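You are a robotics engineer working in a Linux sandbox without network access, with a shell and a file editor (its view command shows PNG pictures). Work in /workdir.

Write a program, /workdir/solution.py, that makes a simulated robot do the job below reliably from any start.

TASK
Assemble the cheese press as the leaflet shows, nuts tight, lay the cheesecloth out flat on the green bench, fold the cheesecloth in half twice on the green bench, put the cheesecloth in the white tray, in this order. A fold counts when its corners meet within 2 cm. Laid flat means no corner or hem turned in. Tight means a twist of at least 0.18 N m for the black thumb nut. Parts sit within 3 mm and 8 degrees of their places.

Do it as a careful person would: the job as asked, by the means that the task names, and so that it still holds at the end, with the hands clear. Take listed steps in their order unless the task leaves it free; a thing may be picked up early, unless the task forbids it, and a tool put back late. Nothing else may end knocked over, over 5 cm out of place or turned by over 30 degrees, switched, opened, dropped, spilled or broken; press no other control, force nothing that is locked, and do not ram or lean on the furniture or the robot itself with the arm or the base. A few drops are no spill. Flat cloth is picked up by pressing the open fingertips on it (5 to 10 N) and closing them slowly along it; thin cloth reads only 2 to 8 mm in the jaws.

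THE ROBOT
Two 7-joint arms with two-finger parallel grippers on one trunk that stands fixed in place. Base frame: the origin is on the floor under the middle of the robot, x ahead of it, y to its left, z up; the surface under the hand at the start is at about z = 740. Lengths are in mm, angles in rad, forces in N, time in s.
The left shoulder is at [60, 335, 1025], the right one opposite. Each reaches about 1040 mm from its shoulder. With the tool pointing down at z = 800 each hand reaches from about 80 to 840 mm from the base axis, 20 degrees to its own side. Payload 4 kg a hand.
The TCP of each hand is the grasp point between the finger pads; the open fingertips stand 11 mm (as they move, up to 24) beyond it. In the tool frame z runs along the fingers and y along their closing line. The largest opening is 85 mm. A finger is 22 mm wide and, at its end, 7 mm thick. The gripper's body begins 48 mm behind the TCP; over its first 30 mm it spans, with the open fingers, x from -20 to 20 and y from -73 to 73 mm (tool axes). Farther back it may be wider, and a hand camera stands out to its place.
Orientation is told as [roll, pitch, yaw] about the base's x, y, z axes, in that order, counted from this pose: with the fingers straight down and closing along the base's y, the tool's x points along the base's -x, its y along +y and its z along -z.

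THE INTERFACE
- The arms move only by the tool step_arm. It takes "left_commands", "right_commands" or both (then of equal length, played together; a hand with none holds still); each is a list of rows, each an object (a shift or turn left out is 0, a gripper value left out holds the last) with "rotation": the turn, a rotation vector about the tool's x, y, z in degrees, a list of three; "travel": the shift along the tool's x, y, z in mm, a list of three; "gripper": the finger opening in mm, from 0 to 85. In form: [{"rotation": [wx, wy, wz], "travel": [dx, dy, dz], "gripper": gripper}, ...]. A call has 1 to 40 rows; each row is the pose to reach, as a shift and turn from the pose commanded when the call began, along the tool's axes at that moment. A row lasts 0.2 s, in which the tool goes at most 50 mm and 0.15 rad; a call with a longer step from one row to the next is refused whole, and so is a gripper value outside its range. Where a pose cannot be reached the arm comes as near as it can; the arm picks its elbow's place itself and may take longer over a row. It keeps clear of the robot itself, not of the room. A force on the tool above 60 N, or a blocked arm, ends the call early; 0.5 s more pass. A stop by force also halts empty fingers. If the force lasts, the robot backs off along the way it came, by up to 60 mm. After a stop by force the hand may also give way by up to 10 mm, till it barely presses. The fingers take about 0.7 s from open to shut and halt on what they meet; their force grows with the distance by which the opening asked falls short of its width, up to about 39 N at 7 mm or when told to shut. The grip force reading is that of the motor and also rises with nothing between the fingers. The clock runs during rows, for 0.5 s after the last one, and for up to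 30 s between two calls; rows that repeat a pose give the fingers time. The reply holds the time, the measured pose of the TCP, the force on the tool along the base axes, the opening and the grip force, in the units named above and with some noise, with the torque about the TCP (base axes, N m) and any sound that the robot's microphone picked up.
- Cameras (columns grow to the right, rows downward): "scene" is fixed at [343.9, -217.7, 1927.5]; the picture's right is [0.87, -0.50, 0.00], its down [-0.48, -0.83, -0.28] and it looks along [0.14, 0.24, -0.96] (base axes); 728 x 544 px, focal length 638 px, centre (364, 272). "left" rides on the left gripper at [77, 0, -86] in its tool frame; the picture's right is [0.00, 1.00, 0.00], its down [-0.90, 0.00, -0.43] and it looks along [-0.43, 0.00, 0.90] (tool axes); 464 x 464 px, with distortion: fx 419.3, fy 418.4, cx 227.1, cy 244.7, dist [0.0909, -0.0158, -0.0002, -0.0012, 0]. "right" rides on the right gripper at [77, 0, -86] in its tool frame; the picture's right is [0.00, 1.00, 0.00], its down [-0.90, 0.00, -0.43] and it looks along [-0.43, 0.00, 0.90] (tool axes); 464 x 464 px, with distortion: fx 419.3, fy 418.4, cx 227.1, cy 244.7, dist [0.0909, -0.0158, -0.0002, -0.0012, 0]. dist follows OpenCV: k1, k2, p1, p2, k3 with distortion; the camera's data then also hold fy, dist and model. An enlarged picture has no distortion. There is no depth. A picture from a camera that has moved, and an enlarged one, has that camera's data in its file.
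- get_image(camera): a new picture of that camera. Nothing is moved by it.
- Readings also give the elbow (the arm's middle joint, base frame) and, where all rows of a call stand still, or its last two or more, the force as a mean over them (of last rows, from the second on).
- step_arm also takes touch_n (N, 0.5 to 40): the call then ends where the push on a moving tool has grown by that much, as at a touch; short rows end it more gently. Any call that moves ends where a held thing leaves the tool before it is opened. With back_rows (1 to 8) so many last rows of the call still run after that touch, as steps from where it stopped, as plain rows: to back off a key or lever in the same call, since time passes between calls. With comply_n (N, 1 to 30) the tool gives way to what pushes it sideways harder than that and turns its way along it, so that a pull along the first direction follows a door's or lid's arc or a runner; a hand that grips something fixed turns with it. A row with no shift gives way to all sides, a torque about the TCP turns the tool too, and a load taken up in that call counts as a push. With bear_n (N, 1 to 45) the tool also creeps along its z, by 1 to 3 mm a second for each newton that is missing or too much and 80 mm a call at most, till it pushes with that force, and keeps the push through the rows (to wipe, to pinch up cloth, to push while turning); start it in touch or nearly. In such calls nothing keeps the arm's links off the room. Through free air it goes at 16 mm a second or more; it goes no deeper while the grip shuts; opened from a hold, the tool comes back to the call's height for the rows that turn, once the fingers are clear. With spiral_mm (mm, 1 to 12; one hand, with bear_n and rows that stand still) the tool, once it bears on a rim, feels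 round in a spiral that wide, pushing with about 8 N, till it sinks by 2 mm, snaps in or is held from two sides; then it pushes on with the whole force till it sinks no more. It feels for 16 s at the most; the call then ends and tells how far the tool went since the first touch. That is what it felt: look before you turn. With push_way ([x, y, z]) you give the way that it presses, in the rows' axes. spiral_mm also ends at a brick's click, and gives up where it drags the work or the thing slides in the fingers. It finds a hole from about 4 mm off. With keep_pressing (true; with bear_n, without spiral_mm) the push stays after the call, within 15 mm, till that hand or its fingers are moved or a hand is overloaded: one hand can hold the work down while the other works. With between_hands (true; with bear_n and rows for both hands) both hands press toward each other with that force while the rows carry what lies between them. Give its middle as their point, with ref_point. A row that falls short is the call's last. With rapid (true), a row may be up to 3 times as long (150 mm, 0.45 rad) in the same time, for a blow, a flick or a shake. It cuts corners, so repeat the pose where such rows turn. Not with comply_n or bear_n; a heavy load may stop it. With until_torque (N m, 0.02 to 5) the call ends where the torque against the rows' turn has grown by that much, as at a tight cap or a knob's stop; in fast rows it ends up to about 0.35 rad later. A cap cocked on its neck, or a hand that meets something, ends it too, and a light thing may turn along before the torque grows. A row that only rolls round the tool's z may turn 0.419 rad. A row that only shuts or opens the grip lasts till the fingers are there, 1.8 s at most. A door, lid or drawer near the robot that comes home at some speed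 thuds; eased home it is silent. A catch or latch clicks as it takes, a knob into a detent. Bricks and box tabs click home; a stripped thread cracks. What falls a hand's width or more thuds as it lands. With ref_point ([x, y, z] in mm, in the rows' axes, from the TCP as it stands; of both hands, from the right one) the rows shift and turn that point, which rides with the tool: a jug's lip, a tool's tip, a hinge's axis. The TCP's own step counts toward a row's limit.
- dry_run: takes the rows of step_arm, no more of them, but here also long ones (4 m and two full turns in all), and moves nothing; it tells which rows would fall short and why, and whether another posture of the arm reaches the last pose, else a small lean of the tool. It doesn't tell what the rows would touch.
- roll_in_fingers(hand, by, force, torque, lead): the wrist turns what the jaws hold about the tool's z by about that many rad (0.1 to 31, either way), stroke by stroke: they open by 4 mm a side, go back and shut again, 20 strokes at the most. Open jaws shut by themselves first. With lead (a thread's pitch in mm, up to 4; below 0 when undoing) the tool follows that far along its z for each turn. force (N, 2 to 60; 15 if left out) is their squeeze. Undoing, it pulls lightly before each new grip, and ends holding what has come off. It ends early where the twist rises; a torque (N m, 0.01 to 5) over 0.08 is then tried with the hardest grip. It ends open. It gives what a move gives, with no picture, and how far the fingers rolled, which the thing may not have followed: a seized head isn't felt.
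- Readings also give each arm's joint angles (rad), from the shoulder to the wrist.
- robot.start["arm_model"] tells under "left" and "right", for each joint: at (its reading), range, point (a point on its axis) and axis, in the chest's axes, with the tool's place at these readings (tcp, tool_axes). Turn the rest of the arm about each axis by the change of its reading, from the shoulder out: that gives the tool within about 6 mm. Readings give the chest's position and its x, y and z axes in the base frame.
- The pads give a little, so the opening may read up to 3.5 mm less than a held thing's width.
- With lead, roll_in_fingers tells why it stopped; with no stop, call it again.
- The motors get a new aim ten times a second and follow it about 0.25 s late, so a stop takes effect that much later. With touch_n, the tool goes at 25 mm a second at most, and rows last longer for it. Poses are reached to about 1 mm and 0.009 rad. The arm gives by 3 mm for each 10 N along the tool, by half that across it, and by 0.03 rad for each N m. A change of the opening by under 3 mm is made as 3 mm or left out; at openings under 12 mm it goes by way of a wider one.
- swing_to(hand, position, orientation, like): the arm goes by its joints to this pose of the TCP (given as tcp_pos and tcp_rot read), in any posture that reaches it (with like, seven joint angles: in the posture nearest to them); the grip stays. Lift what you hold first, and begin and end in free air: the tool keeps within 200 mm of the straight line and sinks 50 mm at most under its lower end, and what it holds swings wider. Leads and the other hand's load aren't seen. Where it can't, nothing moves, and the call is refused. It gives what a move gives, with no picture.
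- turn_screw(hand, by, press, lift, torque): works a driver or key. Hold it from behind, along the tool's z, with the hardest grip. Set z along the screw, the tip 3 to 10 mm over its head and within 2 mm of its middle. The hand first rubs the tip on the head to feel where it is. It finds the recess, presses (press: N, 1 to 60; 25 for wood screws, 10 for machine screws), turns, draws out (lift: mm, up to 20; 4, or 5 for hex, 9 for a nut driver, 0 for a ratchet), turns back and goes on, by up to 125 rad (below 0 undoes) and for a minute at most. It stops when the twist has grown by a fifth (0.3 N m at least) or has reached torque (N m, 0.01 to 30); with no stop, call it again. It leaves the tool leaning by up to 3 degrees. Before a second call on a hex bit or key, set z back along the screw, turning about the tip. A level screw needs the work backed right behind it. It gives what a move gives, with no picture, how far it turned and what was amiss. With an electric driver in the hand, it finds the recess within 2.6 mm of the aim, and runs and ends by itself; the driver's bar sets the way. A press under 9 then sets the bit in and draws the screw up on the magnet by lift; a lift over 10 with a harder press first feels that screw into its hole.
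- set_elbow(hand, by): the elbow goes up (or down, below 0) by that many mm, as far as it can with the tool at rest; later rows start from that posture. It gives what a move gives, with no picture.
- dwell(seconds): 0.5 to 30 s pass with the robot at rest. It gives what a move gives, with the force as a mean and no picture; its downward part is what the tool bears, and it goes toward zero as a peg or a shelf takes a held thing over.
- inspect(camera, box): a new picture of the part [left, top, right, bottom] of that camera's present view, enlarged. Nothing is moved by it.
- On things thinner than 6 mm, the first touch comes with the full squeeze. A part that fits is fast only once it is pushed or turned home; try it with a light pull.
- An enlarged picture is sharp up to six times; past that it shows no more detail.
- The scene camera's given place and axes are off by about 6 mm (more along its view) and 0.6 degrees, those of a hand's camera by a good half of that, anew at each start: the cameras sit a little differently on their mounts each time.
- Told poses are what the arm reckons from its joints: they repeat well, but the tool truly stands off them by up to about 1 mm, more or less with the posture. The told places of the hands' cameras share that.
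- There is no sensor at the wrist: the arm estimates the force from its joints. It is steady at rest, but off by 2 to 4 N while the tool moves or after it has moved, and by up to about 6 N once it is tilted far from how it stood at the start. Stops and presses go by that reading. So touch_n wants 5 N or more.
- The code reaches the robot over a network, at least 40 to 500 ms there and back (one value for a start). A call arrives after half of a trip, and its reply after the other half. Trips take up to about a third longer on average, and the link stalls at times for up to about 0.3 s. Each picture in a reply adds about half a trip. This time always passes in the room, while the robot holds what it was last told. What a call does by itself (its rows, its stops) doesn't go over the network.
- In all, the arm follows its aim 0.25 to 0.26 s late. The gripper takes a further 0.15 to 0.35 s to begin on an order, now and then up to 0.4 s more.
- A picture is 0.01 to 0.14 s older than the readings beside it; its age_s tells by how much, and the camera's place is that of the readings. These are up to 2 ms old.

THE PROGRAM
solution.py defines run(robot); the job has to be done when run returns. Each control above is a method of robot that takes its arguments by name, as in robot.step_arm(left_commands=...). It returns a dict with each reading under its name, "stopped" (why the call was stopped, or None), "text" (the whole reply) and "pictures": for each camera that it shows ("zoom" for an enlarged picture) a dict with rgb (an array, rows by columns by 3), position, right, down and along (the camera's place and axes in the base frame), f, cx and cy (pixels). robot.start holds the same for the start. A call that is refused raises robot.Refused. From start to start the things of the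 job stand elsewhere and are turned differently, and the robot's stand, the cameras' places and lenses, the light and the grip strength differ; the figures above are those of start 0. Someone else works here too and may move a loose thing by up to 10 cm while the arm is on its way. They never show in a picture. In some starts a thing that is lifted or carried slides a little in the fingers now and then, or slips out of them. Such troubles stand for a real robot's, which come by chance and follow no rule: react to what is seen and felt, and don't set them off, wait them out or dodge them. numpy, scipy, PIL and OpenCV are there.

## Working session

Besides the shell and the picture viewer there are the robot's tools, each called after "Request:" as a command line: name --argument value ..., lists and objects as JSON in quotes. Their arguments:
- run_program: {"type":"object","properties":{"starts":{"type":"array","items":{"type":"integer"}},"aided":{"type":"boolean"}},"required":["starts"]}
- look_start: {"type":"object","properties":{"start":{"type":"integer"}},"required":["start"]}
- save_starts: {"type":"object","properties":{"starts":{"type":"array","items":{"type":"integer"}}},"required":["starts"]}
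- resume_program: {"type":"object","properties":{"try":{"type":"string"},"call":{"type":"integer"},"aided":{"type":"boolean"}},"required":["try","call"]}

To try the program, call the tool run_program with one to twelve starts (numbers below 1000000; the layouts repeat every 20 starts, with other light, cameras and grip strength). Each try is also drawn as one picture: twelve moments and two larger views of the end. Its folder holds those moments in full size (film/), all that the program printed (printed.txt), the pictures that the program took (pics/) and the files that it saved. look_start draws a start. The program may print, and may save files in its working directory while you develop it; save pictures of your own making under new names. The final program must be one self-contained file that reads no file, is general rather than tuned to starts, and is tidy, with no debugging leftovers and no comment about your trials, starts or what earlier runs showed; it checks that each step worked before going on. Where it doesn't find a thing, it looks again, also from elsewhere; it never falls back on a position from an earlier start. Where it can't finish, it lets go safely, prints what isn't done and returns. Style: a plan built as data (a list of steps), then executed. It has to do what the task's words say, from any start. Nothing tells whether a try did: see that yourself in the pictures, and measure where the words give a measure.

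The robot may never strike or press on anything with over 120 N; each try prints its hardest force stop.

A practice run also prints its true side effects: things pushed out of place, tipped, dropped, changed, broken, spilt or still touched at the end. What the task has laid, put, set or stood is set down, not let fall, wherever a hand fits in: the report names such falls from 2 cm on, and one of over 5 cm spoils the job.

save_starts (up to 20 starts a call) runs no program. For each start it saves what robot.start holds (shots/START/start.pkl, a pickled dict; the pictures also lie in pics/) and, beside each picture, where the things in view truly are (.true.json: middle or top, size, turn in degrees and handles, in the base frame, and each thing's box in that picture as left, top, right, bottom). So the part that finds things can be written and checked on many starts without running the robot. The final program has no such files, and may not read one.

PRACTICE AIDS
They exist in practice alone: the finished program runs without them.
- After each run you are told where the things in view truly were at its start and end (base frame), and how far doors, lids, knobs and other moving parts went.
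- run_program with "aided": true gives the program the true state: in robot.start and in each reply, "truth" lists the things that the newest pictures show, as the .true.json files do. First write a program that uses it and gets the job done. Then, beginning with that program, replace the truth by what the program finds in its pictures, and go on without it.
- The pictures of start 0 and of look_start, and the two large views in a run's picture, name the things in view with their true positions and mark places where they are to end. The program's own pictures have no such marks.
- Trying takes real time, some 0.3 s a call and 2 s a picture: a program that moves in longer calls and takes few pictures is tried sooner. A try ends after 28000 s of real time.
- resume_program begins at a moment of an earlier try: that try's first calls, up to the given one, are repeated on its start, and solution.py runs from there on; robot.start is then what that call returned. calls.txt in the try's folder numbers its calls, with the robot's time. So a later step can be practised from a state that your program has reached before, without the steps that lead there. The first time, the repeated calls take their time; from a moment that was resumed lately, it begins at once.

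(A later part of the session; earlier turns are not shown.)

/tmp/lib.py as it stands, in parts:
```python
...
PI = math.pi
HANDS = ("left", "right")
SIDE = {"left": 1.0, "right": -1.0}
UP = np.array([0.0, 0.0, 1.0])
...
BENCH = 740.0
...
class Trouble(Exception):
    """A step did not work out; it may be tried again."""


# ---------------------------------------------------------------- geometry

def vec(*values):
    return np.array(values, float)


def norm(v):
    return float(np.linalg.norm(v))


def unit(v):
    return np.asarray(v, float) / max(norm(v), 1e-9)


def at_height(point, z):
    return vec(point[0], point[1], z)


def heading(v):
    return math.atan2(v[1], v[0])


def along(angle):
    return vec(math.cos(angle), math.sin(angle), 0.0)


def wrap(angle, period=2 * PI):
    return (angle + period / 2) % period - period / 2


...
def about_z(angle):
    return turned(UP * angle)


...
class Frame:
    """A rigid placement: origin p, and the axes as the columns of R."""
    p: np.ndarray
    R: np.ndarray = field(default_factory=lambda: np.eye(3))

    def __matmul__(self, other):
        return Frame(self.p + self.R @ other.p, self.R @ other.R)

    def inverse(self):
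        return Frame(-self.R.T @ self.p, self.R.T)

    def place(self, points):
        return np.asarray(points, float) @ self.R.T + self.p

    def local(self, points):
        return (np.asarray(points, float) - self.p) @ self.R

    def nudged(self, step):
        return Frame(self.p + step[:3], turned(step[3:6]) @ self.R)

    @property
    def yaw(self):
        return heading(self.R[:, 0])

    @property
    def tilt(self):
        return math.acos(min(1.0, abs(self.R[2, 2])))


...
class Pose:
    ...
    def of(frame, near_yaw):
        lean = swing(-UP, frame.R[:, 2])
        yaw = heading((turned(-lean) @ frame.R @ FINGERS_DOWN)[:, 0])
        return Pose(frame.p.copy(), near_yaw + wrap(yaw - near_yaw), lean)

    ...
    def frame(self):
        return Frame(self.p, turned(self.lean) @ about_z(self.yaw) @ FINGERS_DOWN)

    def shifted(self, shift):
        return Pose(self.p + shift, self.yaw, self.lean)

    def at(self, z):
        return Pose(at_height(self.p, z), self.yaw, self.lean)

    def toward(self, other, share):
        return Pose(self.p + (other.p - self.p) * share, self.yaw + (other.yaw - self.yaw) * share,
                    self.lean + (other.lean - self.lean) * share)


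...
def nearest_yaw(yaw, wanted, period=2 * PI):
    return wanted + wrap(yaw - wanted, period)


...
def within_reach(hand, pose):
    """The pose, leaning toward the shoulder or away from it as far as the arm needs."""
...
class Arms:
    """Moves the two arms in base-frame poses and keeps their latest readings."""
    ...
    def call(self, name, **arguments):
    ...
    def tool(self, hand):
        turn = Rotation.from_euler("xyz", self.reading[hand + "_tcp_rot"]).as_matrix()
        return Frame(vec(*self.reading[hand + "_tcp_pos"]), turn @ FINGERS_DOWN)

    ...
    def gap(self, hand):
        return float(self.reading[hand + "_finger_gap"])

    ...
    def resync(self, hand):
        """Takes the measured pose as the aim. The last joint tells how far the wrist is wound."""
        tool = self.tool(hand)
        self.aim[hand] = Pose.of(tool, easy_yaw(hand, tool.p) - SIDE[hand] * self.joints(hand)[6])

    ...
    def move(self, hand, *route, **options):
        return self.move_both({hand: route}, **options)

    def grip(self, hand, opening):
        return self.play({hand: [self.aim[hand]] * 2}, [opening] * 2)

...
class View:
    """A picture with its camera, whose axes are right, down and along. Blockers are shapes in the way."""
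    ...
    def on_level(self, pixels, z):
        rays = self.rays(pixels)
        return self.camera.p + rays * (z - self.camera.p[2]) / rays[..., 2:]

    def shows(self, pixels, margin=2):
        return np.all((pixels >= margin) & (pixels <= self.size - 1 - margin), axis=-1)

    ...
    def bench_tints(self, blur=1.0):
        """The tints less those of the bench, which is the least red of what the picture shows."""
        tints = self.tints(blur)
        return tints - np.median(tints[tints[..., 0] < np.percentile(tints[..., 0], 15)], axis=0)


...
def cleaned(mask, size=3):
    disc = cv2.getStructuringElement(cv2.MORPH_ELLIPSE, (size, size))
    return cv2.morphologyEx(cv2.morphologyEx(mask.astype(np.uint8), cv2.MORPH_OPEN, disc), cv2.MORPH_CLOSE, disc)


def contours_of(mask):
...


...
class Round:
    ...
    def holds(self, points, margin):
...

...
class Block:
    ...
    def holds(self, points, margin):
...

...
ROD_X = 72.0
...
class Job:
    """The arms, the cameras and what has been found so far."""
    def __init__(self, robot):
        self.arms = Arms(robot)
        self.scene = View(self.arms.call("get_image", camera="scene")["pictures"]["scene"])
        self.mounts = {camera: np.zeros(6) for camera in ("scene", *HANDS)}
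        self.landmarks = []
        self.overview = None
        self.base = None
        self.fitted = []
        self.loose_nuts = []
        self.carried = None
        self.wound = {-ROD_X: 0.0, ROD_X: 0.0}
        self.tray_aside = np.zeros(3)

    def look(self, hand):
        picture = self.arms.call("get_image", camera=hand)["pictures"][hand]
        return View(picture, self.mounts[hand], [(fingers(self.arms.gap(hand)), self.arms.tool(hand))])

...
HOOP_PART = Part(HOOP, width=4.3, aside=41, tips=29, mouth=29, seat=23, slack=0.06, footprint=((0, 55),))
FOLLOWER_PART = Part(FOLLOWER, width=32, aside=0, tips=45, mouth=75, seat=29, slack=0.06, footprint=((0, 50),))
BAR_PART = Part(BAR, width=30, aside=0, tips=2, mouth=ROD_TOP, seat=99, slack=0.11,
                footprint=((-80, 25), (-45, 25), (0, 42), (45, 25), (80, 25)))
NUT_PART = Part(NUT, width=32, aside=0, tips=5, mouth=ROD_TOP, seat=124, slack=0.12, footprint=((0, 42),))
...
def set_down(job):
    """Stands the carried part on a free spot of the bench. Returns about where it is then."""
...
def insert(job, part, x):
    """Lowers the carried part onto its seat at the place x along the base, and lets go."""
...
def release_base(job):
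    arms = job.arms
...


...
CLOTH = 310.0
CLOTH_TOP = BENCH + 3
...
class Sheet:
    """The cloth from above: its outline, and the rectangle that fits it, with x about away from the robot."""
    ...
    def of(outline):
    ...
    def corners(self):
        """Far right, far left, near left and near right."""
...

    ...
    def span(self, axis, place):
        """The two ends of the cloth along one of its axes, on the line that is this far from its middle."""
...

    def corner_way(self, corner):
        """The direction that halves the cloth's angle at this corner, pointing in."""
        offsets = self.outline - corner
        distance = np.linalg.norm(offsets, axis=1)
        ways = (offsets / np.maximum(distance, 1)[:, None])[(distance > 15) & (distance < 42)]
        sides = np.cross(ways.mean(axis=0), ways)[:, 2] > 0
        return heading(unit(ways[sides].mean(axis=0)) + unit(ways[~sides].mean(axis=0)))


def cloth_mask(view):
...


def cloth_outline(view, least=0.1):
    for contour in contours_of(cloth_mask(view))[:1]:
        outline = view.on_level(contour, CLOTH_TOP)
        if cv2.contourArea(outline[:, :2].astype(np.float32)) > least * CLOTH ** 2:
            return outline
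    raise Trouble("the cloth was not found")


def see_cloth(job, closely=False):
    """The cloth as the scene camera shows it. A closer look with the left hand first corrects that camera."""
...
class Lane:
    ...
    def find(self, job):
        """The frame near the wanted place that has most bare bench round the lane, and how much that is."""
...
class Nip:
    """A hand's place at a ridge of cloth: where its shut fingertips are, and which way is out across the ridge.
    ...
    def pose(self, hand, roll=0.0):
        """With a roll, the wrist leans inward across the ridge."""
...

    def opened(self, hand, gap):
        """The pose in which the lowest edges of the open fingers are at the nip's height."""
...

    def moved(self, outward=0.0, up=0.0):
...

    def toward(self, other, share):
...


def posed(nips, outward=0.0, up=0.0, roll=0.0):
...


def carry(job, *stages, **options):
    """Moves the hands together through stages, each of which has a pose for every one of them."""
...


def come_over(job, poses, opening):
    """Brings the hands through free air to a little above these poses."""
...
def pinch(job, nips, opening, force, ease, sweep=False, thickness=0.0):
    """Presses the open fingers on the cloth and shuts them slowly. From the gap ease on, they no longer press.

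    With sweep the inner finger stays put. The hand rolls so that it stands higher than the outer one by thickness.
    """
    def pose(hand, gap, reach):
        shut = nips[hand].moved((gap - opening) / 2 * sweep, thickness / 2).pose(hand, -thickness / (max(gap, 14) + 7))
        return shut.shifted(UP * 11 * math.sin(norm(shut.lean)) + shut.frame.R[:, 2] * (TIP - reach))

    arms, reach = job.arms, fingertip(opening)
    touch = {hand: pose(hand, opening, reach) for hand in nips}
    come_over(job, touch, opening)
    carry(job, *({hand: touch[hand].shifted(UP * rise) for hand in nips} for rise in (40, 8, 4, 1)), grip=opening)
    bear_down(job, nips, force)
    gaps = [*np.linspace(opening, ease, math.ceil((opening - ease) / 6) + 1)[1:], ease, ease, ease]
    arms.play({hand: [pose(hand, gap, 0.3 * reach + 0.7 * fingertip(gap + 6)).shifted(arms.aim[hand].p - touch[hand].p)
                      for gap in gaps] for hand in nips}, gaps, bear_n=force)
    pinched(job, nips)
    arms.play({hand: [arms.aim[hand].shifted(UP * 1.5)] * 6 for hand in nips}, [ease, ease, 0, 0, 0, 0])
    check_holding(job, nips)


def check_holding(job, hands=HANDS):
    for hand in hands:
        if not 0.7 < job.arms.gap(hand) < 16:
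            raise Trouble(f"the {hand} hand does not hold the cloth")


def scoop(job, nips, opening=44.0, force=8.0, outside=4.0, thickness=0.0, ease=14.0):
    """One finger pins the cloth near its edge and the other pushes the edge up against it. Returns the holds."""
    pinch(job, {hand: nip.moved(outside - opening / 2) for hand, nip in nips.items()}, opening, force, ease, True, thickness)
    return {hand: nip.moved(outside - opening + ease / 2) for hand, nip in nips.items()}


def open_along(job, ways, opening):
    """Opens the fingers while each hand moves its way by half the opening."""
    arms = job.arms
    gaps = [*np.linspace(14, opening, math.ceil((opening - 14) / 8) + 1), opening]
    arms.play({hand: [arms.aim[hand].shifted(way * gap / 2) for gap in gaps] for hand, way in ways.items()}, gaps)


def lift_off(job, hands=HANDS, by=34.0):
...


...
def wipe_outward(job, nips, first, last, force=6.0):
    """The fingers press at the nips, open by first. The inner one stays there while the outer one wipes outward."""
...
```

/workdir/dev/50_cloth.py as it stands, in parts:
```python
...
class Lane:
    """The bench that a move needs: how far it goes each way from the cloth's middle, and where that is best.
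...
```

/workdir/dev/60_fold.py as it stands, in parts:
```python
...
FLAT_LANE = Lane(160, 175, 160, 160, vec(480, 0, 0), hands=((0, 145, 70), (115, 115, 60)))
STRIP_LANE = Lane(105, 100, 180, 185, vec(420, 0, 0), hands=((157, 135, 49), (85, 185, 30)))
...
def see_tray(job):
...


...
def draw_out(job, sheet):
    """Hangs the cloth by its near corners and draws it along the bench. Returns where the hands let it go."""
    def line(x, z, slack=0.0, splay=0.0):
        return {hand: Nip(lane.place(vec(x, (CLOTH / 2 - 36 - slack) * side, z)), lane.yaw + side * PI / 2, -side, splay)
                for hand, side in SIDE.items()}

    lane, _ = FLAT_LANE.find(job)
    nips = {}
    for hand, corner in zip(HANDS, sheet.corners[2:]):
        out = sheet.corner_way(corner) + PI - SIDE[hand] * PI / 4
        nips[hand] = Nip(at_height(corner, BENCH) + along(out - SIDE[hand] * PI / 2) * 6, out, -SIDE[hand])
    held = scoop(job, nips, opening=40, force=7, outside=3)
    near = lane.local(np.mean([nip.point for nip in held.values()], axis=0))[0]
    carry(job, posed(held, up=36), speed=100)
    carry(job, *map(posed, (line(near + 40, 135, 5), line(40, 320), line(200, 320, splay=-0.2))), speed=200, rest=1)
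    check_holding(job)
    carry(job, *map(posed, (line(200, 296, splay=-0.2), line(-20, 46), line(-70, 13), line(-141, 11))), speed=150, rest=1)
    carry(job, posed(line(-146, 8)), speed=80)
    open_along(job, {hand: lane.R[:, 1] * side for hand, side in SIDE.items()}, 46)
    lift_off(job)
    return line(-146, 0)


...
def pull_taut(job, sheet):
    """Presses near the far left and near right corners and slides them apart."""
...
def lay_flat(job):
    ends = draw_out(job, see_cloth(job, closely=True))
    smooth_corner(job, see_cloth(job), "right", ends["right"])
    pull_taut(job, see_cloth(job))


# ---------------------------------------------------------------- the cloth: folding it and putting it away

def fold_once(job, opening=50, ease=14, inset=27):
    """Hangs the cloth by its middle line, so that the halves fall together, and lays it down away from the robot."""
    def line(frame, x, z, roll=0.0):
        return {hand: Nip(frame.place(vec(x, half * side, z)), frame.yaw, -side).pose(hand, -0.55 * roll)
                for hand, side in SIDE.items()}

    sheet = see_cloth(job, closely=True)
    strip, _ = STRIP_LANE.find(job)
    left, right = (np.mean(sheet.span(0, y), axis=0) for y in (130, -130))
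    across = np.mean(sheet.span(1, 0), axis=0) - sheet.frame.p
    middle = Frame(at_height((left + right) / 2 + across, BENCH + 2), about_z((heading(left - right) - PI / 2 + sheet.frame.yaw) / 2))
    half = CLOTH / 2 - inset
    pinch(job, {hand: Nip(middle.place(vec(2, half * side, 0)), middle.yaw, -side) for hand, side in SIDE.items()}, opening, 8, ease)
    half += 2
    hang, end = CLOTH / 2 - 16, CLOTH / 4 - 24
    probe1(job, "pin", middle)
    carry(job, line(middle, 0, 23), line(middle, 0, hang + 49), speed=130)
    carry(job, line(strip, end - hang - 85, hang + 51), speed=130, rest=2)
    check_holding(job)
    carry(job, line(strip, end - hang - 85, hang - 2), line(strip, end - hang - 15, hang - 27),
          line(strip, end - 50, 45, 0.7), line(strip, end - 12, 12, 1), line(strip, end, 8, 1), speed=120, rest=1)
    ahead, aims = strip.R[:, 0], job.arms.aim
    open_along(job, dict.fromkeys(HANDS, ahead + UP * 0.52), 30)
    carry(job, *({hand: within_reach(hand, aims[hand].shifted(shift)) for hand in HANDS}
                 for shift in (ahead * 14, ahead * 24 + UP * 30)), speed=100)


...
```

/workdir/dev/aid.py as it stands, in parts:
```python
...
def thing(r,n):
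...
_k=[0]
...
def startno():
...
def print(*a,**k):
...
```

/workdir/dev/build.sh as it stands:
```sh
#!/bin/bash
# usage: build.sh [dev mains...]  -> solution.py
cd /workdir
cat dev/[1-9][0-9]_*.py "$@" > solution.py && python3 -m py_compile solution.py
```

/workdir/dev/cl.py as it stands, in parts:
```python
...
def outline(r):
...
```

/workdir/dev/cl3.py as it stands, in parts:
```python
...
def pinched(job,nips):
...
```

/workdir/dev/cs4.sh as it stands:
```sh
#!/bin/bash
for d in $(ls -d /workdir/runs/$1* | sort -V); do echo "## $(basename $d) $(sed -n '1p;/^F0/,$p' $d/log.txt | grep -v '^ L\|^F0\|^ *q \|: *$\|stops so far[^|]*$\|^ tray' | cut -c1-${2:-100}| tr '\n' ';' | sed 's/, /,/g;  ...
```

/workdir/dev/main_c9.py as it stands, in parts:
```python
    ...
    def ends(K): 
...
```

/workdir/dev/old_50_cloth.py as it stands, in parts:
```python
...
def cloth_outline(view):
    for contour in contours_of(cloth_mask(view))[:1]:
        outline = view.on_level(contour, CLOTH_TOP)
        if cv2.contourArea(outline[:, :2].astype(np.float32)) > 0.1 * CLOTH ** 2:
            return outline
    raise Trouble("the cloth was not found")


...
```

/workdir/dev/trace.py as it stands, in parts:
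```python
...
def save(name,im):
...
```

```bash
cd /workdir && for f in $(grep -l "TROUBLE" runs/0[456]*/log.txt); do echo "$(echo $f | cut -c6-17) $(grep -B3 TROUBLE $f | cut -c1-60 | tr '\n' ';')"; done | cut -c1-220; grep -il "slip\|slid\b\|leaves\|left the" runs/0[3-6]*/log.txt | head; grep -ih "slip\|moved by\|someone" runs/0[3-6]*/printed.txt | cut -c1-150 | sort | uniq -c | head; cat dev/trace.py; ls runs/063_start18
```

```text
046_start153 V e; g 1.6 1.6; g 1.2 1.6;TROUBLE the left hand does not hold the cloth;
047_start89/  g 2.1 2.1;F1 [156, 319] miss [4, -8, -2] [-19, -4, 1]; g 8.4 87.8;TROUBLE the left hand does not hold the cloth;
048_start213   drag x [6, -4, -4, 2] y [-156, 156, 153, -153] z [1, 1, 2,;  #66 step_arm: stopped in row 2 (left hand): the held thing; g 35.6 34.7;TROUBLE the right hand does not hold the cloth;
048_start253 F1 [152, 322] miss [6, -12, -1] [-2, -9, 1];  drag x [-1, 0, 6, -6] y [-162, 151, 160, -150] z [1, 2, 1,; g 6.5 0.0;TROUBLE the left hand does not hold the cloth;
048_start74/   drag x [6, -4, -2, 0] y [-158, 155, 156, -153] z [1, 2, 2,;  #66 step_arm: stopped in row 3 (left hand): the held thing; g 29.5 31.1;TROUBLE the right hand does not hold the cloth;
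048_start76/   drag x [2, 0, -2, 1] y [-157, 156, 157, -157] z [1, 1, 1, ;  #66 step_arm: stopped in row 5 (left hand): the held thing; g 19.5 19.5;TROUBLE the right hand does not hold the cloth;
049_start173   drag x [-6, 3, 13, -10] y [-163, 150, 162, -150] z [1, 2, ;  #66 step_arm: stopped in row 3 (left hand): the held thing; g 4.8 0.0;TROUBLE the left hand does not hold the cloth;
049_start213 F1 [157, 317] miss [4, -2, -2] [-2, 1, -1];  drag x [5, -4, -3, 2] y [-157, 156, 155, -154] z [1, 1, 2,; g 4.3 0.0;TROUBLE the left hand does not hold the cloth;
049_start233 F1 [157, 317] miss [0, 0, -1] [1, 4, -1];  drag x [4, -4, -5, 4] y [-155, 157, 152, -155] z [1, 1, 2,; g 4.9 0.0;TROUBLE the left hand does not hold the cloth;
049_start76/   drag x [5, -4, -4, 3] y [-156, 156, 155, -155] z [1, 1, 2,;  #66 step_arm: stopped in row 5 (left hand): the held thing; g 2.3 0.0;TROUBLE the left hand does not hold the cloth;
049_start94/ F1 [156, 323] miss [1, -13, -2] [-11, -9, 1];  drag x [-3, -3, 9, -3] y [-162, 152, 159, -149] z [2, 2, 1; g 7.0 0.0;TROUBLE the left hand does not hold the cloth;
050_start233   hang x [17, 11, -18, -11] y [-2, 5, 2, -6] z [18, 18, 52, ;F2 [148, 168] SPREAD 62 x [20, 11, -19, -12] y [20, 24, -11,; g 2.0 0.0;TROUBLE the left hand does not hold the cloth;
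050_start74/ F2 [204, 140] SPREAD 211 x [95, 98, -100, -93] y [-48, 1, 33; g 5.2 1.6; g 1.6 0.0;TROUBLE the left hand does not hold the cloth;
050_start94/  g 6.1;  far x [-45, -64, -64, -35] y [-160, 155, 145, -155] z [1, ; g 0.0;TROUBLE the left hand does not hold the cloth;
051_start253   mid x [-27, -59, -58, -28] y [-163, 148, 145, -160] z [1, ;  held x [-27, -59, -58, -28] y [-163, 148, 145, -160] z [1,; g 0.0 2.4;TROUBLE the left hand does not hold the cloth;
052_start193   far x [2, -13, -9, 9] y [-154, 133, 121, -140] z [1, 2, 2,;  held x [3, -15, -13, 10] y [-156, 128, 115, -142] z [1, 2,; g 0.0 1.5;TROUBLE the left hand does not hold the cloth;
052_start94/  g 1.6 1.6;  h x [43, 26, -53, -16] y [-5, 30, -7, -18] z [1, 1, 36, 41; g 1.6 0.6;TROUBLE the left hand does not hold the cloth;
053_start193 V ((5, 0.55), (70, 142), (7, 0), 45); g 0.4 1.5;TROUBLE the left hand does not hold the cloth;
053_start213 sm w 310 K2 [-314, 154, 0] K3 [-310, -132, 0];s1 w 314 K2 [-317, 153, 0] K3 [-314, -146, 0]; g 2.5 0.0;TROUBLE the right hand does not hold the cloth;
054_start193 F1 [168, 319] miss [26, -7, 7] [21, -15, 14]; b [] [[-9, -15], [6, 6]]; g 3.0 0.4;TROUBLE the right hand does not hold the cloth;
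054_start233  g 2.3 4.3;  #73 step_arm: stopped in row 4 (left hand): the held thing; g 0.0 2.0;TROUBLE the left hand does not hold the cloth;
054_start76/ V (0, (0, 0, 30), ('right', 0, 0, 32)); b [[1, -2]] [[2, 1]]; g 1.6 0.0;TROUBLE the right hand does not hold the cloth;
054_start94/  g 6.7 4.8;  #73 step_arm: stopped in row 4 (left hand): the held thing; g 0.0 2.9;TROUBLE the left hand does not hold the cloth;
056_start233 V {'opening': 30};TROUBLE the tray cannot be made out;
057_start18/  cal [-3, 5] [-5, 2] [2, 1] [1, 3]; b [[-4, 8]] [[0, -8]];  !! swing_to was refused: it found no way there; nothing mo;TROUBLE swing_to was refused: it found no way there; nothing;
057_start22/  cal [4, -1] [-4, -1] [-1, -10] [3, -7]; b [[6, 3]] [[-10, -7]];  !! swing_to was refused: it found no way there; nothing mo;TROUBLE swing_to was refused: it found no way there; nothing;
058_start18/   down x [-71, -82, -53, -75] y [127, 138, 155, 117] z [37, ;  off x [-58, -80, -46, -64] y [147, 156, 170, 139] z [56, 1;F2 [85, 113] SPREAD 79/80 x [23, -20, 11, -14] y [-48, 8, 19;TROUBLE the tray was not
058_start25/   #102 step_arm: left hand out of reach, approached as far a;     q [0.5, 0.68, 0.17, 1.81, -0.22, 0.87, -0.16] [1.24, 1.;  !! step_arm was refused: row 1 steps farther than a row ca;TROUBLE step_arm was ref
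058_start32/  g 1.6;  #117 step_arm: stops so far: 1, the hardest at 60 N | stop; g 0.0;TROUBLE the right hand does not hold the cloth;
059_start19/  g 7.3 3.1;  #87 step_arm: stopped in row 5 (left hand): the held thing; g 0.0 2.5;TROUBLE the left hand does not hold the cloth;
059_start25/ F3 [160, 167] SPREAD 127/127 x [26, -11, -7, -8] y [-78, 16,; b -98; g 0.0;TROUBLE the right hand does not hold the cloth;
061_start22/ F1 [156, 316] miss [9, -1, -1] [5, -2, 0];  start x [-64, -69, -74, -73] y [-160, 154, 156, -159] c [-;  !! swing_to was refused: it found no way there; nothing mo;TROUBLE swing_to was refused: it found no w
runs/039_start69/log.txt
runs/047_start109/log.txt
runs/047_start89/log.txt
runs/048_start213/log.txt
runs/048_start233/log.txt
runs/048_start74/log.txt
runs/048_start76/log.txt
runs/049_start173/log.txt
runs/049_start76/log.txt
runs/051_start253/log.txt
import functools,traceback,time
def fmt(v):
    if isinstance(v,Frame): return f"F{v.p.round(1)}y{math.degrees(v.yaw):.1f}t{math.degrees(v.tilt):.1f}"
    if isinstance(v,Pose): return f"P{v.p.round(1)}y{v.yaw:.2f}l{norm(v.lean):.2f}"
    if isinstance(v,(Part,)): return v.kind.name
    if isinstance(v,Kind): return v.name
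    if isinstance(v,(float,np.floating)): return f'{v:.2f}'
    if isinstance(v,(tuple,list)): return '('+', '.join(fmt(x) for x in v[:4])+')'
    if isinstance(v,(Job,View,Arms,dict)): return '.'
    return str(v)[:60]
J=[None]
def save(name,im):
    _k[0]+=1; Image.fromarray(im).save(f's{_k[0]:03d}_{name}.jpg',quality=90)
def draw(name,view,items):
    im=cv2.resize(view.rgb,None,fx=1.5,fy=1.5,interpolation=cv2.INTER_CUBIC)
    for shape,fr in items:
        for u in visible_edges(view,shape,fr)[1]: cv2.circle(im,(int(((u[0]+.5)*1.5-.5)*16),int(((u[1]+.5)*1.5-.5)*16)),20,(0,255,255),-1,cv2.LINE_AA,4)
    save(name,im)
def traced(name,after=None,owner=None,quiet=False):
    f=getattr(owner,name) if owner else globals()[name]
    @functools.wraps(f)
    def w(*a,**k):
        try: r=f(*a,**k)
        except Trouble as e:
            print(f'{name} TROUBLE {e}'); raise
        x=after(r,*a,**k) if after else ''
        if not quiet: print(f"[{J[0].arms.reading['time_s']:.0f}s #{J[0].arms.ncall}] {name}({','.join(fmt(v) for v in a if fmt(v)!='.')}) -> {fmt(r)} {x or ''}")
        return r
    setattr(owner,name,w) if owner else globals().__setitem__(name,w)
_init=Job.__init__
def _i(self,robot): _init(self,robot); J[0]=self; self.arms.ncall=0
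Job.__init__=_i
def _keep(name,o):
    if os.environ.get('KEEP','1')=='1': pickle.dump(o,open(f'k{_k[0]:03d}_{name}.pkl','wb'))
_look=Job.look
def _lk(self,hand):
    v=_look(self,hand); return v
traced('find_nearby',lambda r,v,k,*a: draw('near_'+k.name,v,[(k.shape,r[0])]))
traced('find_from_afar')
traced('sight_base',lambda r,j,v,**k: (draw('base',v,[(BASE.shape,j.base)]), f'{fmt(j.base)} a={agreement([v],BASE.shape,j.base):.2f}')[1])
def _sh(r,j,v):
    b=v.blockers.pop(); draw('held',v,[b]); a=agreement([v],*b); v.blockers.append(b); return f'{fmt(j.carried[1])} axis{np.degrees(j.carried[1].R[:2,2])} a={a:.2f}'
traced('sight_held',_sh)
traced('find_base',lambda r,j: f"{fmt(j.base)} mount {j.mounts['left'][:3]} {np.degrees(j.mounts['left'][3:]).round(2).tolist()}")
traced('take',lambda r,j,*a: f"held {fmt(j.carried[1])} gap {j.arms.gap('left')}")
traced('set_down'); traced('check_seat',lambda r,j,p,x: r[0] is not None and f'off {(j.base@Frame(vec(x,0,p.seat))).local(r[0].p)}')
traced('lower',lambda r,a,h,*x,**k:f'{a.tool(h).p}',Arms); traced('settle',lambda r,a,h,p:f'err {a.tool(h).p-p.p}',Arms)
calls.txt
film
film.png
log.txt
pics
printed.txt
s01_z.pkl
s01_z.png
s02_z.pkl
s02_z.png
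s03_z.pkl
s03_z.png
s04_zF0.pkl
s04_zF0.png
s05_pinS.pkl
s05_pinS.png
s06_z.pkl
s06_z.png
s07_zF1.pkl
s07_zF1.png
s08_sight.pkl
s08_sight.png
s09_pinchR.pkl
s09_pinchR.png
s10_pinchL.pkl
s10_pinchL.png
s11_sight.pkl
s11_sight.png
s12_down.pkl
s12_down.png
s13_off.pkl
s13_off.png
s14_zF2.pkl
s14_zF2.png
s15_zT.pkl
s15_zT.png
solution.py
```

```bash
cd /workdir && cp dev/50_cloth.py dev/old063_50_cloth.txt && cp dev/60_fold.py dev/old063_60_fold.txt && python3 - <<'EOF'
import re
def sub(f,a,b):
    s=open(f).read(); assert s.count(a)==1,(f,a,s.count(a)); open(f,'w').write(s.replace(a,b))
sub('dev/10_core.py','''    """A step did not work out; it may be tried again."""
''','''    """A step did not work out; it may be tried again."""


class Spoilt(Trouble):
    """The work of earlier steps is lost too."""
''')
sub('dev/35_job.py','''        self.tray_aside = np.zeros(3)
''','''        self.tray_aside = np.zeros(3)
        self.pinched_at = {}
        self.folded = False
''')
f='dev/50_cloth.py'
sub(f,'''    def corner_way(self, corner):
        """The direction that halves the cloth's angle at this corner, pointing in."""
        offsets = self.outline - corner
        distance = np.linalg.norm(offsets, axis=1)
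        ways = (offsets / np.maximum(distance, 1)[:, None])[(distance > 15) & (distance < 42)]
        sides = np.cross(ways.mean(axis=0), ways)[:, 2] > 0
        return heading(unit(ways[sides].mean(axis=0)) + unit(ways[~sides].mean(axis=0)))
''','''    def hems(self, corner):
        """The directions of the two edges that leave this corner."""
        offsets = self.outline - corner
        distance = np.linalg.norm(offsets, axis=1)
        ways = (offsets / np.maximum(distance, 1)[:, None])[(distance > 15) & (distance < 42)]
        sides = np.cross(ways.mean(axis=0), ways)[:, 2] > 0
        return unit(ways[sides].mean(axis=0)), unit(ways[~sides].mean(axis=0))

    def corner_gap(self, corner):
        """How far apart the outline shows the layers' corners near this one."""
        line = ndimage.gaussian_filter1d(self.outline[:, :2], 1.5, axis=0, mode="wrap")
        step = max(1, round(3 / np.linalg.norm(np.diff(line, axis=0), axis=1).mean()))
        ways = np.arctan2(*(np.roll(line, -step, axis=0) - line).T)
        bend = wrap(ways - np.roll(ways, step))
        bend *= np.sign(bend.sum())
        sharp = (bend > 0.45) & (bend == ndimage.maximum_filter1d(bend, 2 * step + 1, mode="wrap"))
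        tips = line[sharp & (np.linalg.norm(line - corner[:2], axis=1) < 55)]
        return max((norm(a - b) for a in tips for b in tips), default=0.0)

    def measures(self, size, tolerance):
        return np.abs(self.size - size).max() < tolerance

    @property
    def lies_flat(self):
        return self.measures(CLOTH, 12) and all(np.dot(*self.hems(corner)) > -0.36 for corner in self.corners)
''')
sub(f,'''    @property
    def area(self):
        return cv2.contourArea(self.outline[:, :2].astype(np.float32))

''','')
sub(f,'''def cloth_outline(view, least=0.1):
''','''def close_cloth_mask(view):
    """The cloth in a close picture, with the rim at which a sheen hides its colour."""
    tints, coloured = view.bench_tints(1.2), cloth_mask(view) > 0
    body = cleaned(coloured, 25) > 0
    if not body.any():
        return body
    redness, blueness, _ = np.median(tints[body], axis=0)
    pale = (tints[..., 0] > 0.7 * redness) & (tints[..., 1] < 0.3 * blueness) & (tints[..., 2] > -0.3)
    return cleaned((ndimage.distance_transform_edt(~body) < 20) & (coloured | pale), 5)


def cloth_outline(view):
''')
sub(f,'least * CLOTH ** 2','0.1 * CLOTH ** 2')
sub(f,'''    pinched(job, nips)
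''','''    job.pinched_at = touch
''')
sub(f,'''def check_holding(job, hands=HANDS):
    for hand in hands:
        if not 0.7 < job.arms.gap(hand) < 16:
''','''def holds_cloth(job, hand):
    return 0.7 < job.arms.gap(hand) < 16


def check_holding(job):
    for hand in job.pinched_at:
        if not holds_cloth(job, hand):
''')
sub(f,'check_holding(job, nips)','check_holding(job)')
sub(f,'''def scoop(job, nips, opening=44.0, force=8.0, outside=4.0, thickness=0.0, ease=14.0):
    """One finger pins the cloth near its edge and the other pushes the edge up against it. Returns the holds."""
''','''def scoop(job, nips, opening, force, outside, thickness=0.0, ease=14.0):
    """One finger pins the cloth and the other, from outside the edge, pushes the edge up against it. Returns the holds."""
''')
sub(f,'''for hand, way in ways.items()}, gaps)
''','''for hand, way in ways.items()}, gaps)
    job.pinched_at = {}
''')
f='dev/60_fold.py'
sub(f,'''    """Hangs the cloth by its near corners and draws it along the bench. Returns where the hands let it go."""''',
'''    """Hangs the cloth by its near corners and draws it along the bench. Returns where the hands let it go.

    Of a folded cloth only the upper layer is taken, with both fingers on it.
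    """''')
sub(f,'out = sheet.corner_way(corner) + PI','out = heading(sum(sheet.hems(corner))) + PI')
sub(f,'force=7, outside=3)','force=7, outside=-8 if job.folded else 3)')
sub(f,'''    check_holding(job)
    carry(job, *map(posed, (line(200, 296''','''    job.folded = False
    check_holding(job)
    carry(job, *map(posed, (line(200, 296''')
sub(f,'''    pull_taut(job, see_cloth(job))
''','''    pull_taut(job, see_cloth(job))
    if not see_cloth(job).lies_flat:
        raise Trouble("the cloth does not lie flat")
''')
s=open(f).read()
s=s[:s.index('def fold_once')]+'''STRIP = vec(156, 315)
STACK = vec(160, 155)


def fold_once(job):
    """Hangs the cloth by its middle line, so that the halves fall together, and lays it down away from the robot."""
    def line(frame, x, z, roll=0.0):
        return {hand: Nip(frame.place(vec(x, (half + 2) * side, z)), frame.yaw, -side).pose(hand, -0.55 * roll)
                for hand, side in SIDE.items()}

    half, hang, end = CLOTH / 2 - 27, CLOTH / 2 - 16, CLOTH / 4 - 24
    sheet = see_cloth(job, closely=True)
    if not sheet.measures(CLOTH, 14):
        raise Spoilt("the cloth no longer lies flat")
    lane, _ = STRIP_LANE.find(job)
    left, right = (np.mean(sheet.span(0, y), axis=0) for y in (130, -130))
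    across = np.mean(sheet.span(1, 0), axis=0) - sheet.frame.p
    middle = Frame(at_height((left + right) / 2 + across, BENCH + 2), about_z((heading(left - right) - PI / 2 + sheet.frame.yaw) / 2))
    nips = {hand: Nip(middle.place(vec(2, half * side, 0)), middle.yaw, -side) for hand, side in SIDE.items()}
    pinch(job, nips, opening=50, force=8, ease=14)
    carry(job, line(middle, 0, 23), line(middle, 0, hang + 49), speed=130)
    carry(job, line(lane, end - hang - 85, hang + 51), speed=130, rest=2)
    check_holding(job)
    carry(job, line(lane, end - hang - 85, hang - 2), line(lane, end - hang - 15, hang - 27),
          line(lane, end - 50, 45, 0.7), line(lane, end - 12, 12, 1), line(lane, end, 8, 1), speed=120, rest=1)
    job.folded = True
    ahead, aims = lane.R[:, 0], job.arms.aim
    open_along(job, dict.fromkeys(HANDS, ahead + UP * 0.52), 30)
    carry(job, *({hand: within_reach(hand, aims[hand].shifted(shift)) for hand in HANDS}
                 for shift in (ahead * 14, ahead * 24 + UP * 30)), speed=100)
    strip = see_cloth(job)
    if not strip.measures(STRIP, 7.5) or max(map(strip.corner_gap, strip.corners[2:])) > 17:
        raise Spoilt("the corners do not meet")


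def end_nips(far, near, out, splay):
    """The places for both hands, back to back, at the end of the strip that has these corners."""
    inward = unit(near - far)
    return {"left": Nip(at_height(near - inward * 138, BENCH), out, 1, 0.2),
            "right": Nip(at_height(near - inward * 26, BENCH), out, -1, splay)}


def corner_shift(job, known, outward):
    """How far from its known place the right hand's camera shows the cloth's corner that points outward."""
    view = job.look("right")
    pixels = np.concatenate([np.zeros((0, 2)), *contours_of(close_cloth_mask(view))])
    offsets = view.on_level(pixels[view.shows(pixels, 3)], CLOTH_TOP) - known
    offsets = offsets[np.linalg.norm(offsets, axis=1) < 36]
    return offsets[np.argmax(offsets @ outward)] if len(offsets) > 40 else np.zeros(3)


def smooth_end(job, ends):
    """Wipes out, toward the end of the cloth, the ridges that the hands have left there."""
    behind = {hand: Nip(end.point, end.out + PI, -end.camera, end.splay).moved(-74) for hand, end in ends.items()}
    carry(job, {hand: nip.moved(up=55).opened(hand, 0) for hand, nip in behind.items()}, grip=0, rest=3)
    carry(job, *({hand: nip.moved(up=up).opened(hand, 0) for hand, nip in behind.items()} for up in (22, 12, 7, 4)), speed=100)
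    wipe_outward(job, behind, 0, 85)


def fold_again(job):
    """Carries the right end of the strip over onto its left end and smooths it down there."""
    def goals_at(shift):
        return end_nips(far_left + shift + ahead * 4, near_left + shift + ahead * 4, out, 0.12)

    def stage(share, up):
        return posed({hand: held[hand].toward(goals[hand].moved(short), share) for hand in HANDS}, up=up)

    opening, outside, short = 50, 7, 36
    strip = see_cloth(job)
    if not strip.measures(STRIP, 16):
        raise Spoilt("the first fold has come apart")
    far_right, far_left, near_left, near_right = strip.corners
    ahead, left, _ = strip.frame.R.T
    out = strip.frame.yaw - PI / 2
    nips, goals = end_nips(far_right, near_right, out, max(0.0, -0.05 - 0.7 * strip.frame.yaw)), goals_at(0)
    come_over(job, posed(nips, outside - opening / 2), opening)
    camera_error = corner_shift(job, near_right, -ahead - left)
    held = scoop(job, nips, opening, 14, outside, thickness=2, ease=18)
    top = 0.42 * (norm(goals["left"].point - held["left"].point) - short)
    carry(job, stage(0.04, 18), stage(0.42, top), stage(0.58, top), stage(0.9, 42), speed=110, rest=1)
    check_holding(job)
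    goals = goals_at(corner_shift(job, near_left + camera_error, left - ahead))
    carry(job, stage(0.95, 26), stage(1, 12), speed=60, rest=1)
    open_along(job, dict.fromkeys(HANDS, left), 40)
    lift_off(job, by=48)
    smooth_end(job, goals)
    if not see_cloth(job).measures(STACK, 30):
        raise Spoilt("the ends do not meet")


def put_in_tray(job):
    """Takes the folded cloth by its spine and draws it over the tray's rim, so that its layers trail in order."""
    def place(x, z):
        return {"right": Nip(tray.p + along(way) * x + UP * z, way, 1).pose("right")}

    stack = see_cloth(job)
    tray = see_tray(job)
    spine = Nip(at_height(stack.span(1, 0)[0], BENCH), stack.frame.yaw - PI / 2, 1)
    way = nearest_yaw(tray.yaw, (spine.out + heading(tray.p - spine.point)) / 2, PI / 2)
    held = scoop(job, {"right": spine}, opening=26, force=12, outside=5, thickness=2.5)
    carry(job, posed(held, 12, 22), posed(held, 45, 72), speed=70)
    check_holding(job)
    carry(job, place(-150, 72), place(-70, 72), place(0, 60), place(35, 30), place(45, 14), speed=80, rest=1)
    check_holding(job)
    open_along(job, {"right": along(way)}, 36)
    lift_off(job, held, 70)
    if np.abs(tray.local(see_cloth(job).outline)[:, :2]).max() > 128:
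        raise Trouble("the cloth does not lie inside the tray")
'''
open(f,'w').write(s)
open('dev/80_exec.py','w').write('''

# ---------------------------------------------------------------- the plan

@dataclass
class Step:
    """One step of the plan. Its action checks its own result and raises Trouble if that is not right.

    If the trouble has spoilt earlier work, the plan goes back by so many steps.
    """
    name: str
    action: object
    arguments: tuple = ()
    back: int = 0
    tries: int = 4


PLAN = [
    Step("find the base", find_base),
    Step("bring the base within reach", bring_in_reach),
    Step("stand the hoop on the base", install, (HOOP_PART,)),
    Step("put the follower in the hoop", install, (FOLLOWER_PART,)),
    Step("put the bar on the rods", install, (BAR_PART,)),
    Step("start the first nut", install, (NUT_PART, -ROD_X)),
    Step("start the second nut", install, (NUT_PART, ROD_X)),
    Step("tighten the nuts", tighten_nuts),
    Step("make room for the cloth", make_room),
    Step("lay the cloth out flat", lay_flat, tries=6),
    Step("fold the cloth in half", fold_once, back=1),
    Step("fold the cloth in half again", fold_again, back=2),
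    Step("put the tray back in its place", return_tray),
    Step("put the cloth in the tray", put_in_tray),
]


def recover(job):
    """Sets down what is carried and takes the hands up, open, from wherever they were stopped."""
    arms = job.arms
    for hand in HANDS:
        arms.resync(hand)
    if job.carried is not None:
        part = job.carried[0]
        arms.grip("left", 0)
        if arms.gap("left") > part.width - 3.5:
            set_down(job)
        job.carried = None
    pinched_at, job.pinched_at = job.pinched_at, {}
    if any(holds_cloth(job, hand) and arms.aim[hand].p[2] > pose.p[2] + 25 for hand, pose in pinched_at.items()):
        carry(job, *({hand: pose.shifted(UP * up) for hand, pose in pinched_at.items()} for up in (70, 20)), speed=100)
    if "right_still pressing with" in arms.reading:
        release_base(job)
    for hand in HANDS:
        if arms.tool(hand).p[2] < 930:
            arms.grip(hand, min(85.0, max(arms.gap(hand) + 14, 30)))
            arms.move(hand, within_reach(hand, arms.aim[hand].at(950)), speed=120)


def attempt(job, name, action, *arguments):
    """Runs the action. Returns the trouble that it met, or None."""
    try:
        action(job, *arguments)
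    except (Trouble, ValueError, TypeError, IndexError) as trouble:
        print(f"{name}: {trouble}")
        return trouble
    return None


def execute(job, plan):
    """Carries out the steps in their order, trying again after trouble. Returns those that are not done."""
    index, failures = 0, [0] * len(plan)
    while index < len(plan):
        step = plan[index]
        trouble = attempt(job, step.name, step.action, *step.arguments)
        if trouble is None:
            index += 1
            continue
        attempt(job, "let go", recover)
        failures[index] += 1
        if failures[index] >= step.tries:
            break
        if isinstance(trouble, Spoilt):
            index -= step.back
    return plan[index:]


def run(robot):
    job = Job(robot)
    left_over = execute(job, PLAN)
    if left_over:
        attempt(job, "put the tray back", return_tray)
        attempt(job, "let go", recover)
        print("Not done: " + "; ".join(step.name for step in left_over))
    else:
        print("Done: the press is assembled and the folded cloth lies in the tray.")
''')
EOF
cat dev/[1-6][0-9]_*.py > /tmp/lib.py && cat > /tmp/chk3.py <<'EOF'
import sys,glob,pickle; sys.path.insert(0,'/tmp')
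from lib import *
A=[];bad=[]
for f in sorted(glob.glob('runs/0[56][0-9]_*/*zF[012T].pkl')+glob.glob('runs/06*/*zT.pkl')):
    if f[5:8]<'055': continue
    pic,mount,K=pickle.load(open(f,'rb'))
    if pic is None: continue
    try: s=Sheet.of(cloth_outline(View(pic,mount)))
    except Trouble: print('nf',f); continue
    if 'F0' in f:
        A.append([np.dot(*s.hems(c)) for c in s.corners]+list(s.size))
        if not s.lies_flat: print('notflat',f,np.round(A[-1],2))
    if 'F1' in f and (not s.measures(STRIP,7.5) or max(map(s.corner_gap,s.corners[2:]))>17): bad.append((f[5:17],round(max(norm((K[0]-K[3])[:2]),norm((K[1]-K[2])[:2])))))
print(len(A),np.min(A,0).round(2),np.max(A,0).round(2)); print(bad)
EOF
python3 /tmp/chk3.py
```

```text
46 [-1.2000e-01 -8.0000e-02 -3.3000e-01 -1.6000e-01  3.0709e+02  3.0498e+02] [ 2.0000e-01  3.0000e-02 -7.0000e-02 -1.0000e-02  3.1267e+02  3.1506e+02]
[('056_start60/', 40), ('058_start18/', 37), ('058_start25/', 38), ('058_start32/', 46), ('059_start18/', 33), ('061_start18/', 36), ('061_start26/', 40), ('061_start32/', 25), ('062_start74/', 21), ('063_start25/', 26)]
```

```bash
cd /workdir && python3 - <<'EOF'
def sub(f,a,b):
    s=open(f).read(); assert s.count(a)==1,(f,a,s.count(a)); open(f,'w').write(s.replace(a,b))
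sub('dev/50_cloth.py','> -0.36','> -0.42')
sub('dev/60_fold.py','''    lane, _ = FLAT_LANE.find(job)
    nips = {}
''','''    if job.folded and sheet.size[1] < 0.8 * CLOTH:
        raise Trouble("the cloth's corners cannot be told apart")
    lane, _ = FLAT_LANE.find(job)
    nips = {}
''')
EOF
cat > dev/cl4.py <<'EOF'
LAST=[None]
_call2=Arms.call
def _keepreply(self,name,**k):
    r=_call2(self,name,**k)
    if r.get('pictures') and 'truth' in r: LAST[0]=r
    return r
Arms.call=_keepreply
def truecorners():
    c=thing(LAST[0],'cheesecloth') if LAST[0] else None; return np.array(c[0]['own_corners']) if c else np.zeros((4,3))
def spreadof(K): return '%d/%d'%tuple(round(max(norm((a-b)[:n]) for a in K for b in K)) for n in(2,3))
def I(v): return np.rint(v).astype(int).tolist()
def zs(job,tag,cam='right'):
    r=job.arms.call('get_image',camera=cam); _k[0]+=1; Image.fromarray(r['pictures'][cam]['rgb']).save(f's{_k[0]:02d}_{tag}.png')
    pickle.dump((r['pictures'][cam],job.arms.tool(cam).p,job.arms.tool(cam).R,job.arms.gap(cam),job.mounts[cam],truecorners()),open(f's{_k[0]:02d}_{tag}.pkl','wb'))
import sys
def caller(n=2):
    f=sys._getframe(n); return f.f_code.co_name
CNT={}
TAG=['']
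_zoom=Job.zoom
def _z(self,*a):
    v=_zoom(self,*a); _k[0]+=1; Image.fromarray(v.rgb).save(f's{_k[0]:02d}_z{TAG[0]}.png')
    pickle.dump((LAST[0] and LAST[0]['pictures'].get('zoom'),self.mounts['scene'],truecorners()),open(f's{_k[0]:02d}_z{TAG[0]}.pkl','wb')); return v
Job.zoom=_z
_see=see_cloth
SH=[None]
def see_cloth(job,closely=False):
    who=caller(); CNT[who]=CNT.get(who,0)+1
    t={('fold_once',1):'F0',('fold_once',2):'F1',('fold_again',2):'F2',('put_in_tray',2):'T'}.get((who,CNT[who]),''); TAG[0]=t
    s=_see(job,closely); K=truecorners(); SH[0]=s
    L=s.frame.local(K); c=thing(LAST[0],'cheesecloth') if LAST[0] else None
    if t=='F0': print('F0',I(s.size),'K',*[I(l[:2]) for l in L],c and c[0]['lies_open'])
    if t=='F1': print('F1',I(s.size),'miss',I((K[0]-K[3])@s.frame.R),I((K[1]-K[2])@s.frame.R),'gap',I([s.corner_gap(c) for c in s.corners[2:]]))
    if t in('F2','T'):
        D=(K-K.mean(0))@s.frame.R; print(t,I(s.size),'SPREAD',spreadof(K),'x',I(D[:,0]),'y',I(D[:,1]),'z',I(K[:,2]-740))
    return s
_att=attempt
def attempt(job,name,action,*a):
    CNT.clear(); return _att(job,name,action,*a)
_ch=check_holding
def check_holding(job):
    print(' g',*[job.arms.gap(h) for h in job.pinched_at]); _ch(job)
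def probe(job,tag):
    zs(job,tag,'right'); D=SH[0].frame.local(truecorners())
    print(' ',tag,'x',I(D[:,0]),'y',I(D[:,1]),'z',I(D[:,2]+3))
_se=corner_shift
def corner_shift(job,known,outward):
    r=_se(job,known,outward); print(' se',I(r@SH[0].frame.R)[:2]); return r
_oa=open_along
def open_along(job,*a):
    if caller()=='fold_again': probe(job,'down')
    _oa(job,*a)
_sm=smooth_end
def smooth_end(job,*a):
    probe(job,'off'); _sm(job,*a)
_lf=Lane.find
def _find(self,job):
    r=_lf(self,job); print(' L',I(r[0].p[:2]),round(math.degrees(r[0].yaw)),round(r[1])); return r
Lane.find=_find
EOF
cat > dev/main_e1.py <<'EOF'
N=startno()
FORCE={25,26,32,18}
_fo=fold_once
def forced(job):
    _fo(job)
    if N in FORCE: FORCE.discard(N); raise Spoilt('forced')
if 'mock' in os.getcwd():
    Sheet.measures=lambda *a:True; Sheet.lies_flat=True; Sheet.corner_gap=lambda *a:0
    def fb(job): job.base=Frame(vec(600,280,740))
    PLAN[0].action=fb; PLAN[12].action=fb
PLAN[10].action=forced
PLAN=PLAN[:1]+PLAN[8:]
EOF
dev/build.sh dev/aid.py dev/cl4.py dev/main_e1.py && python3 dev/mock.py 25 && cat /tmp/mock_start25/log.txt | grep -v '^ ' | cut -c1-150; sed -i "s/\/^F0\/,\$p/\/^F0\/,\$p/" dev/cs4.sh; cat > dev/cs5.sh <<'EOF'
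#!/bin/bash
for d in $(ls -d /workdir/runs/$1* | sort -V); do echo "## $(basename $d) $(cat $d/log.txt | grep -v '^ L\|^ *q \|: *$\|stops so far[^|]*$\|^ tray' | grep -v "${3:-^NONE}" | cut -c1-${2:-100}| tr '\n' ';' | sed 's/, /,/g; s/  */ /g; s/approached as far as the arm can//g') $(grep -A12 Traceback $d/printed.txt | tail -4)"; done
EOF
chmod +x dev/cs5.sh
```

```text
25 calls 111 Not done: lay the cloth out flat; fold the cloth in half; fold the cloth in half again; put the tray
F0 [245, 206] K [132, -115] [143, 71] [-149, 79] [-113, -138] 0.57
F1 [245, 206] miss [245, 23, 0] [292, -8, 0] gap [0, 0]
fold the cloth in half: forced
lay the cloth out flat: the cloth's corners cannot be told apart
lay the cloth out flat: the cloth's corners cannot be told apart
lay the cloth out flat: the cloth's corners cannot be told apart
lay the cloth out flat: the cloth's corners cannot be told apart
lay the cloth out flat: the cloth's corners cannot be told apart
lay the cloth out flat: the cloth's corners cannot be told apart
Not done: lay the cloth out flat; fold the cloth in half; fold the cloth in half again; put the tray back in its place; put the cloth in the tray
```

```bash
cd /workdir && python3 dev/mock.py 22 && cat /tmp/mock_start22/log.txt | grep -v '^ ' | cut -c1-150
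```

```text
22 calls 167 Not done: put the cloth in the tray
F0 [245, 206] K [132, -115] [143, 71] [-149, 79] [-113, -138] 0.57
F1 [245, 206] miss [245, 23, 0] [292, -8, 0] gap [0, 0]
F2 [245, 206] SPREAD 342/342 x [129, 140, -153, -116] y [-89, 96, 105, -112] z [1, 1, 1, 1]
T [245, 206] SPREAD 342/342 x [129, 140, -153, -116] y [-89, 96, 105, -112] z [1, 1, 1, 1]
put the cloth in the tray: the cloth does not lie inside the tray
T [245, 206] SPREAD 342/342 x [129, 140, -153, -116] y [-89, 96, 105, -112] z [1, 1, 1, 1]
put the cloth in the tray: the cloth does not lie inside the tray
T [245, 206] SPREAD 342/342 x [129, 140, -153, -116] y [-89, 96, 105, -112] z [1, 1, 1, 1]
put the cloth in the tray: the cloth does not lie inside the tray
T [245, 206] SPREAD 342/342 x [129, 140, -153, -116] y [-89, 96, 105, -112] z [1, 1, 1, 1]
put the cloth in the tray: the cloth does not lie inside the tray
Not done: put the cloth in the tray
```

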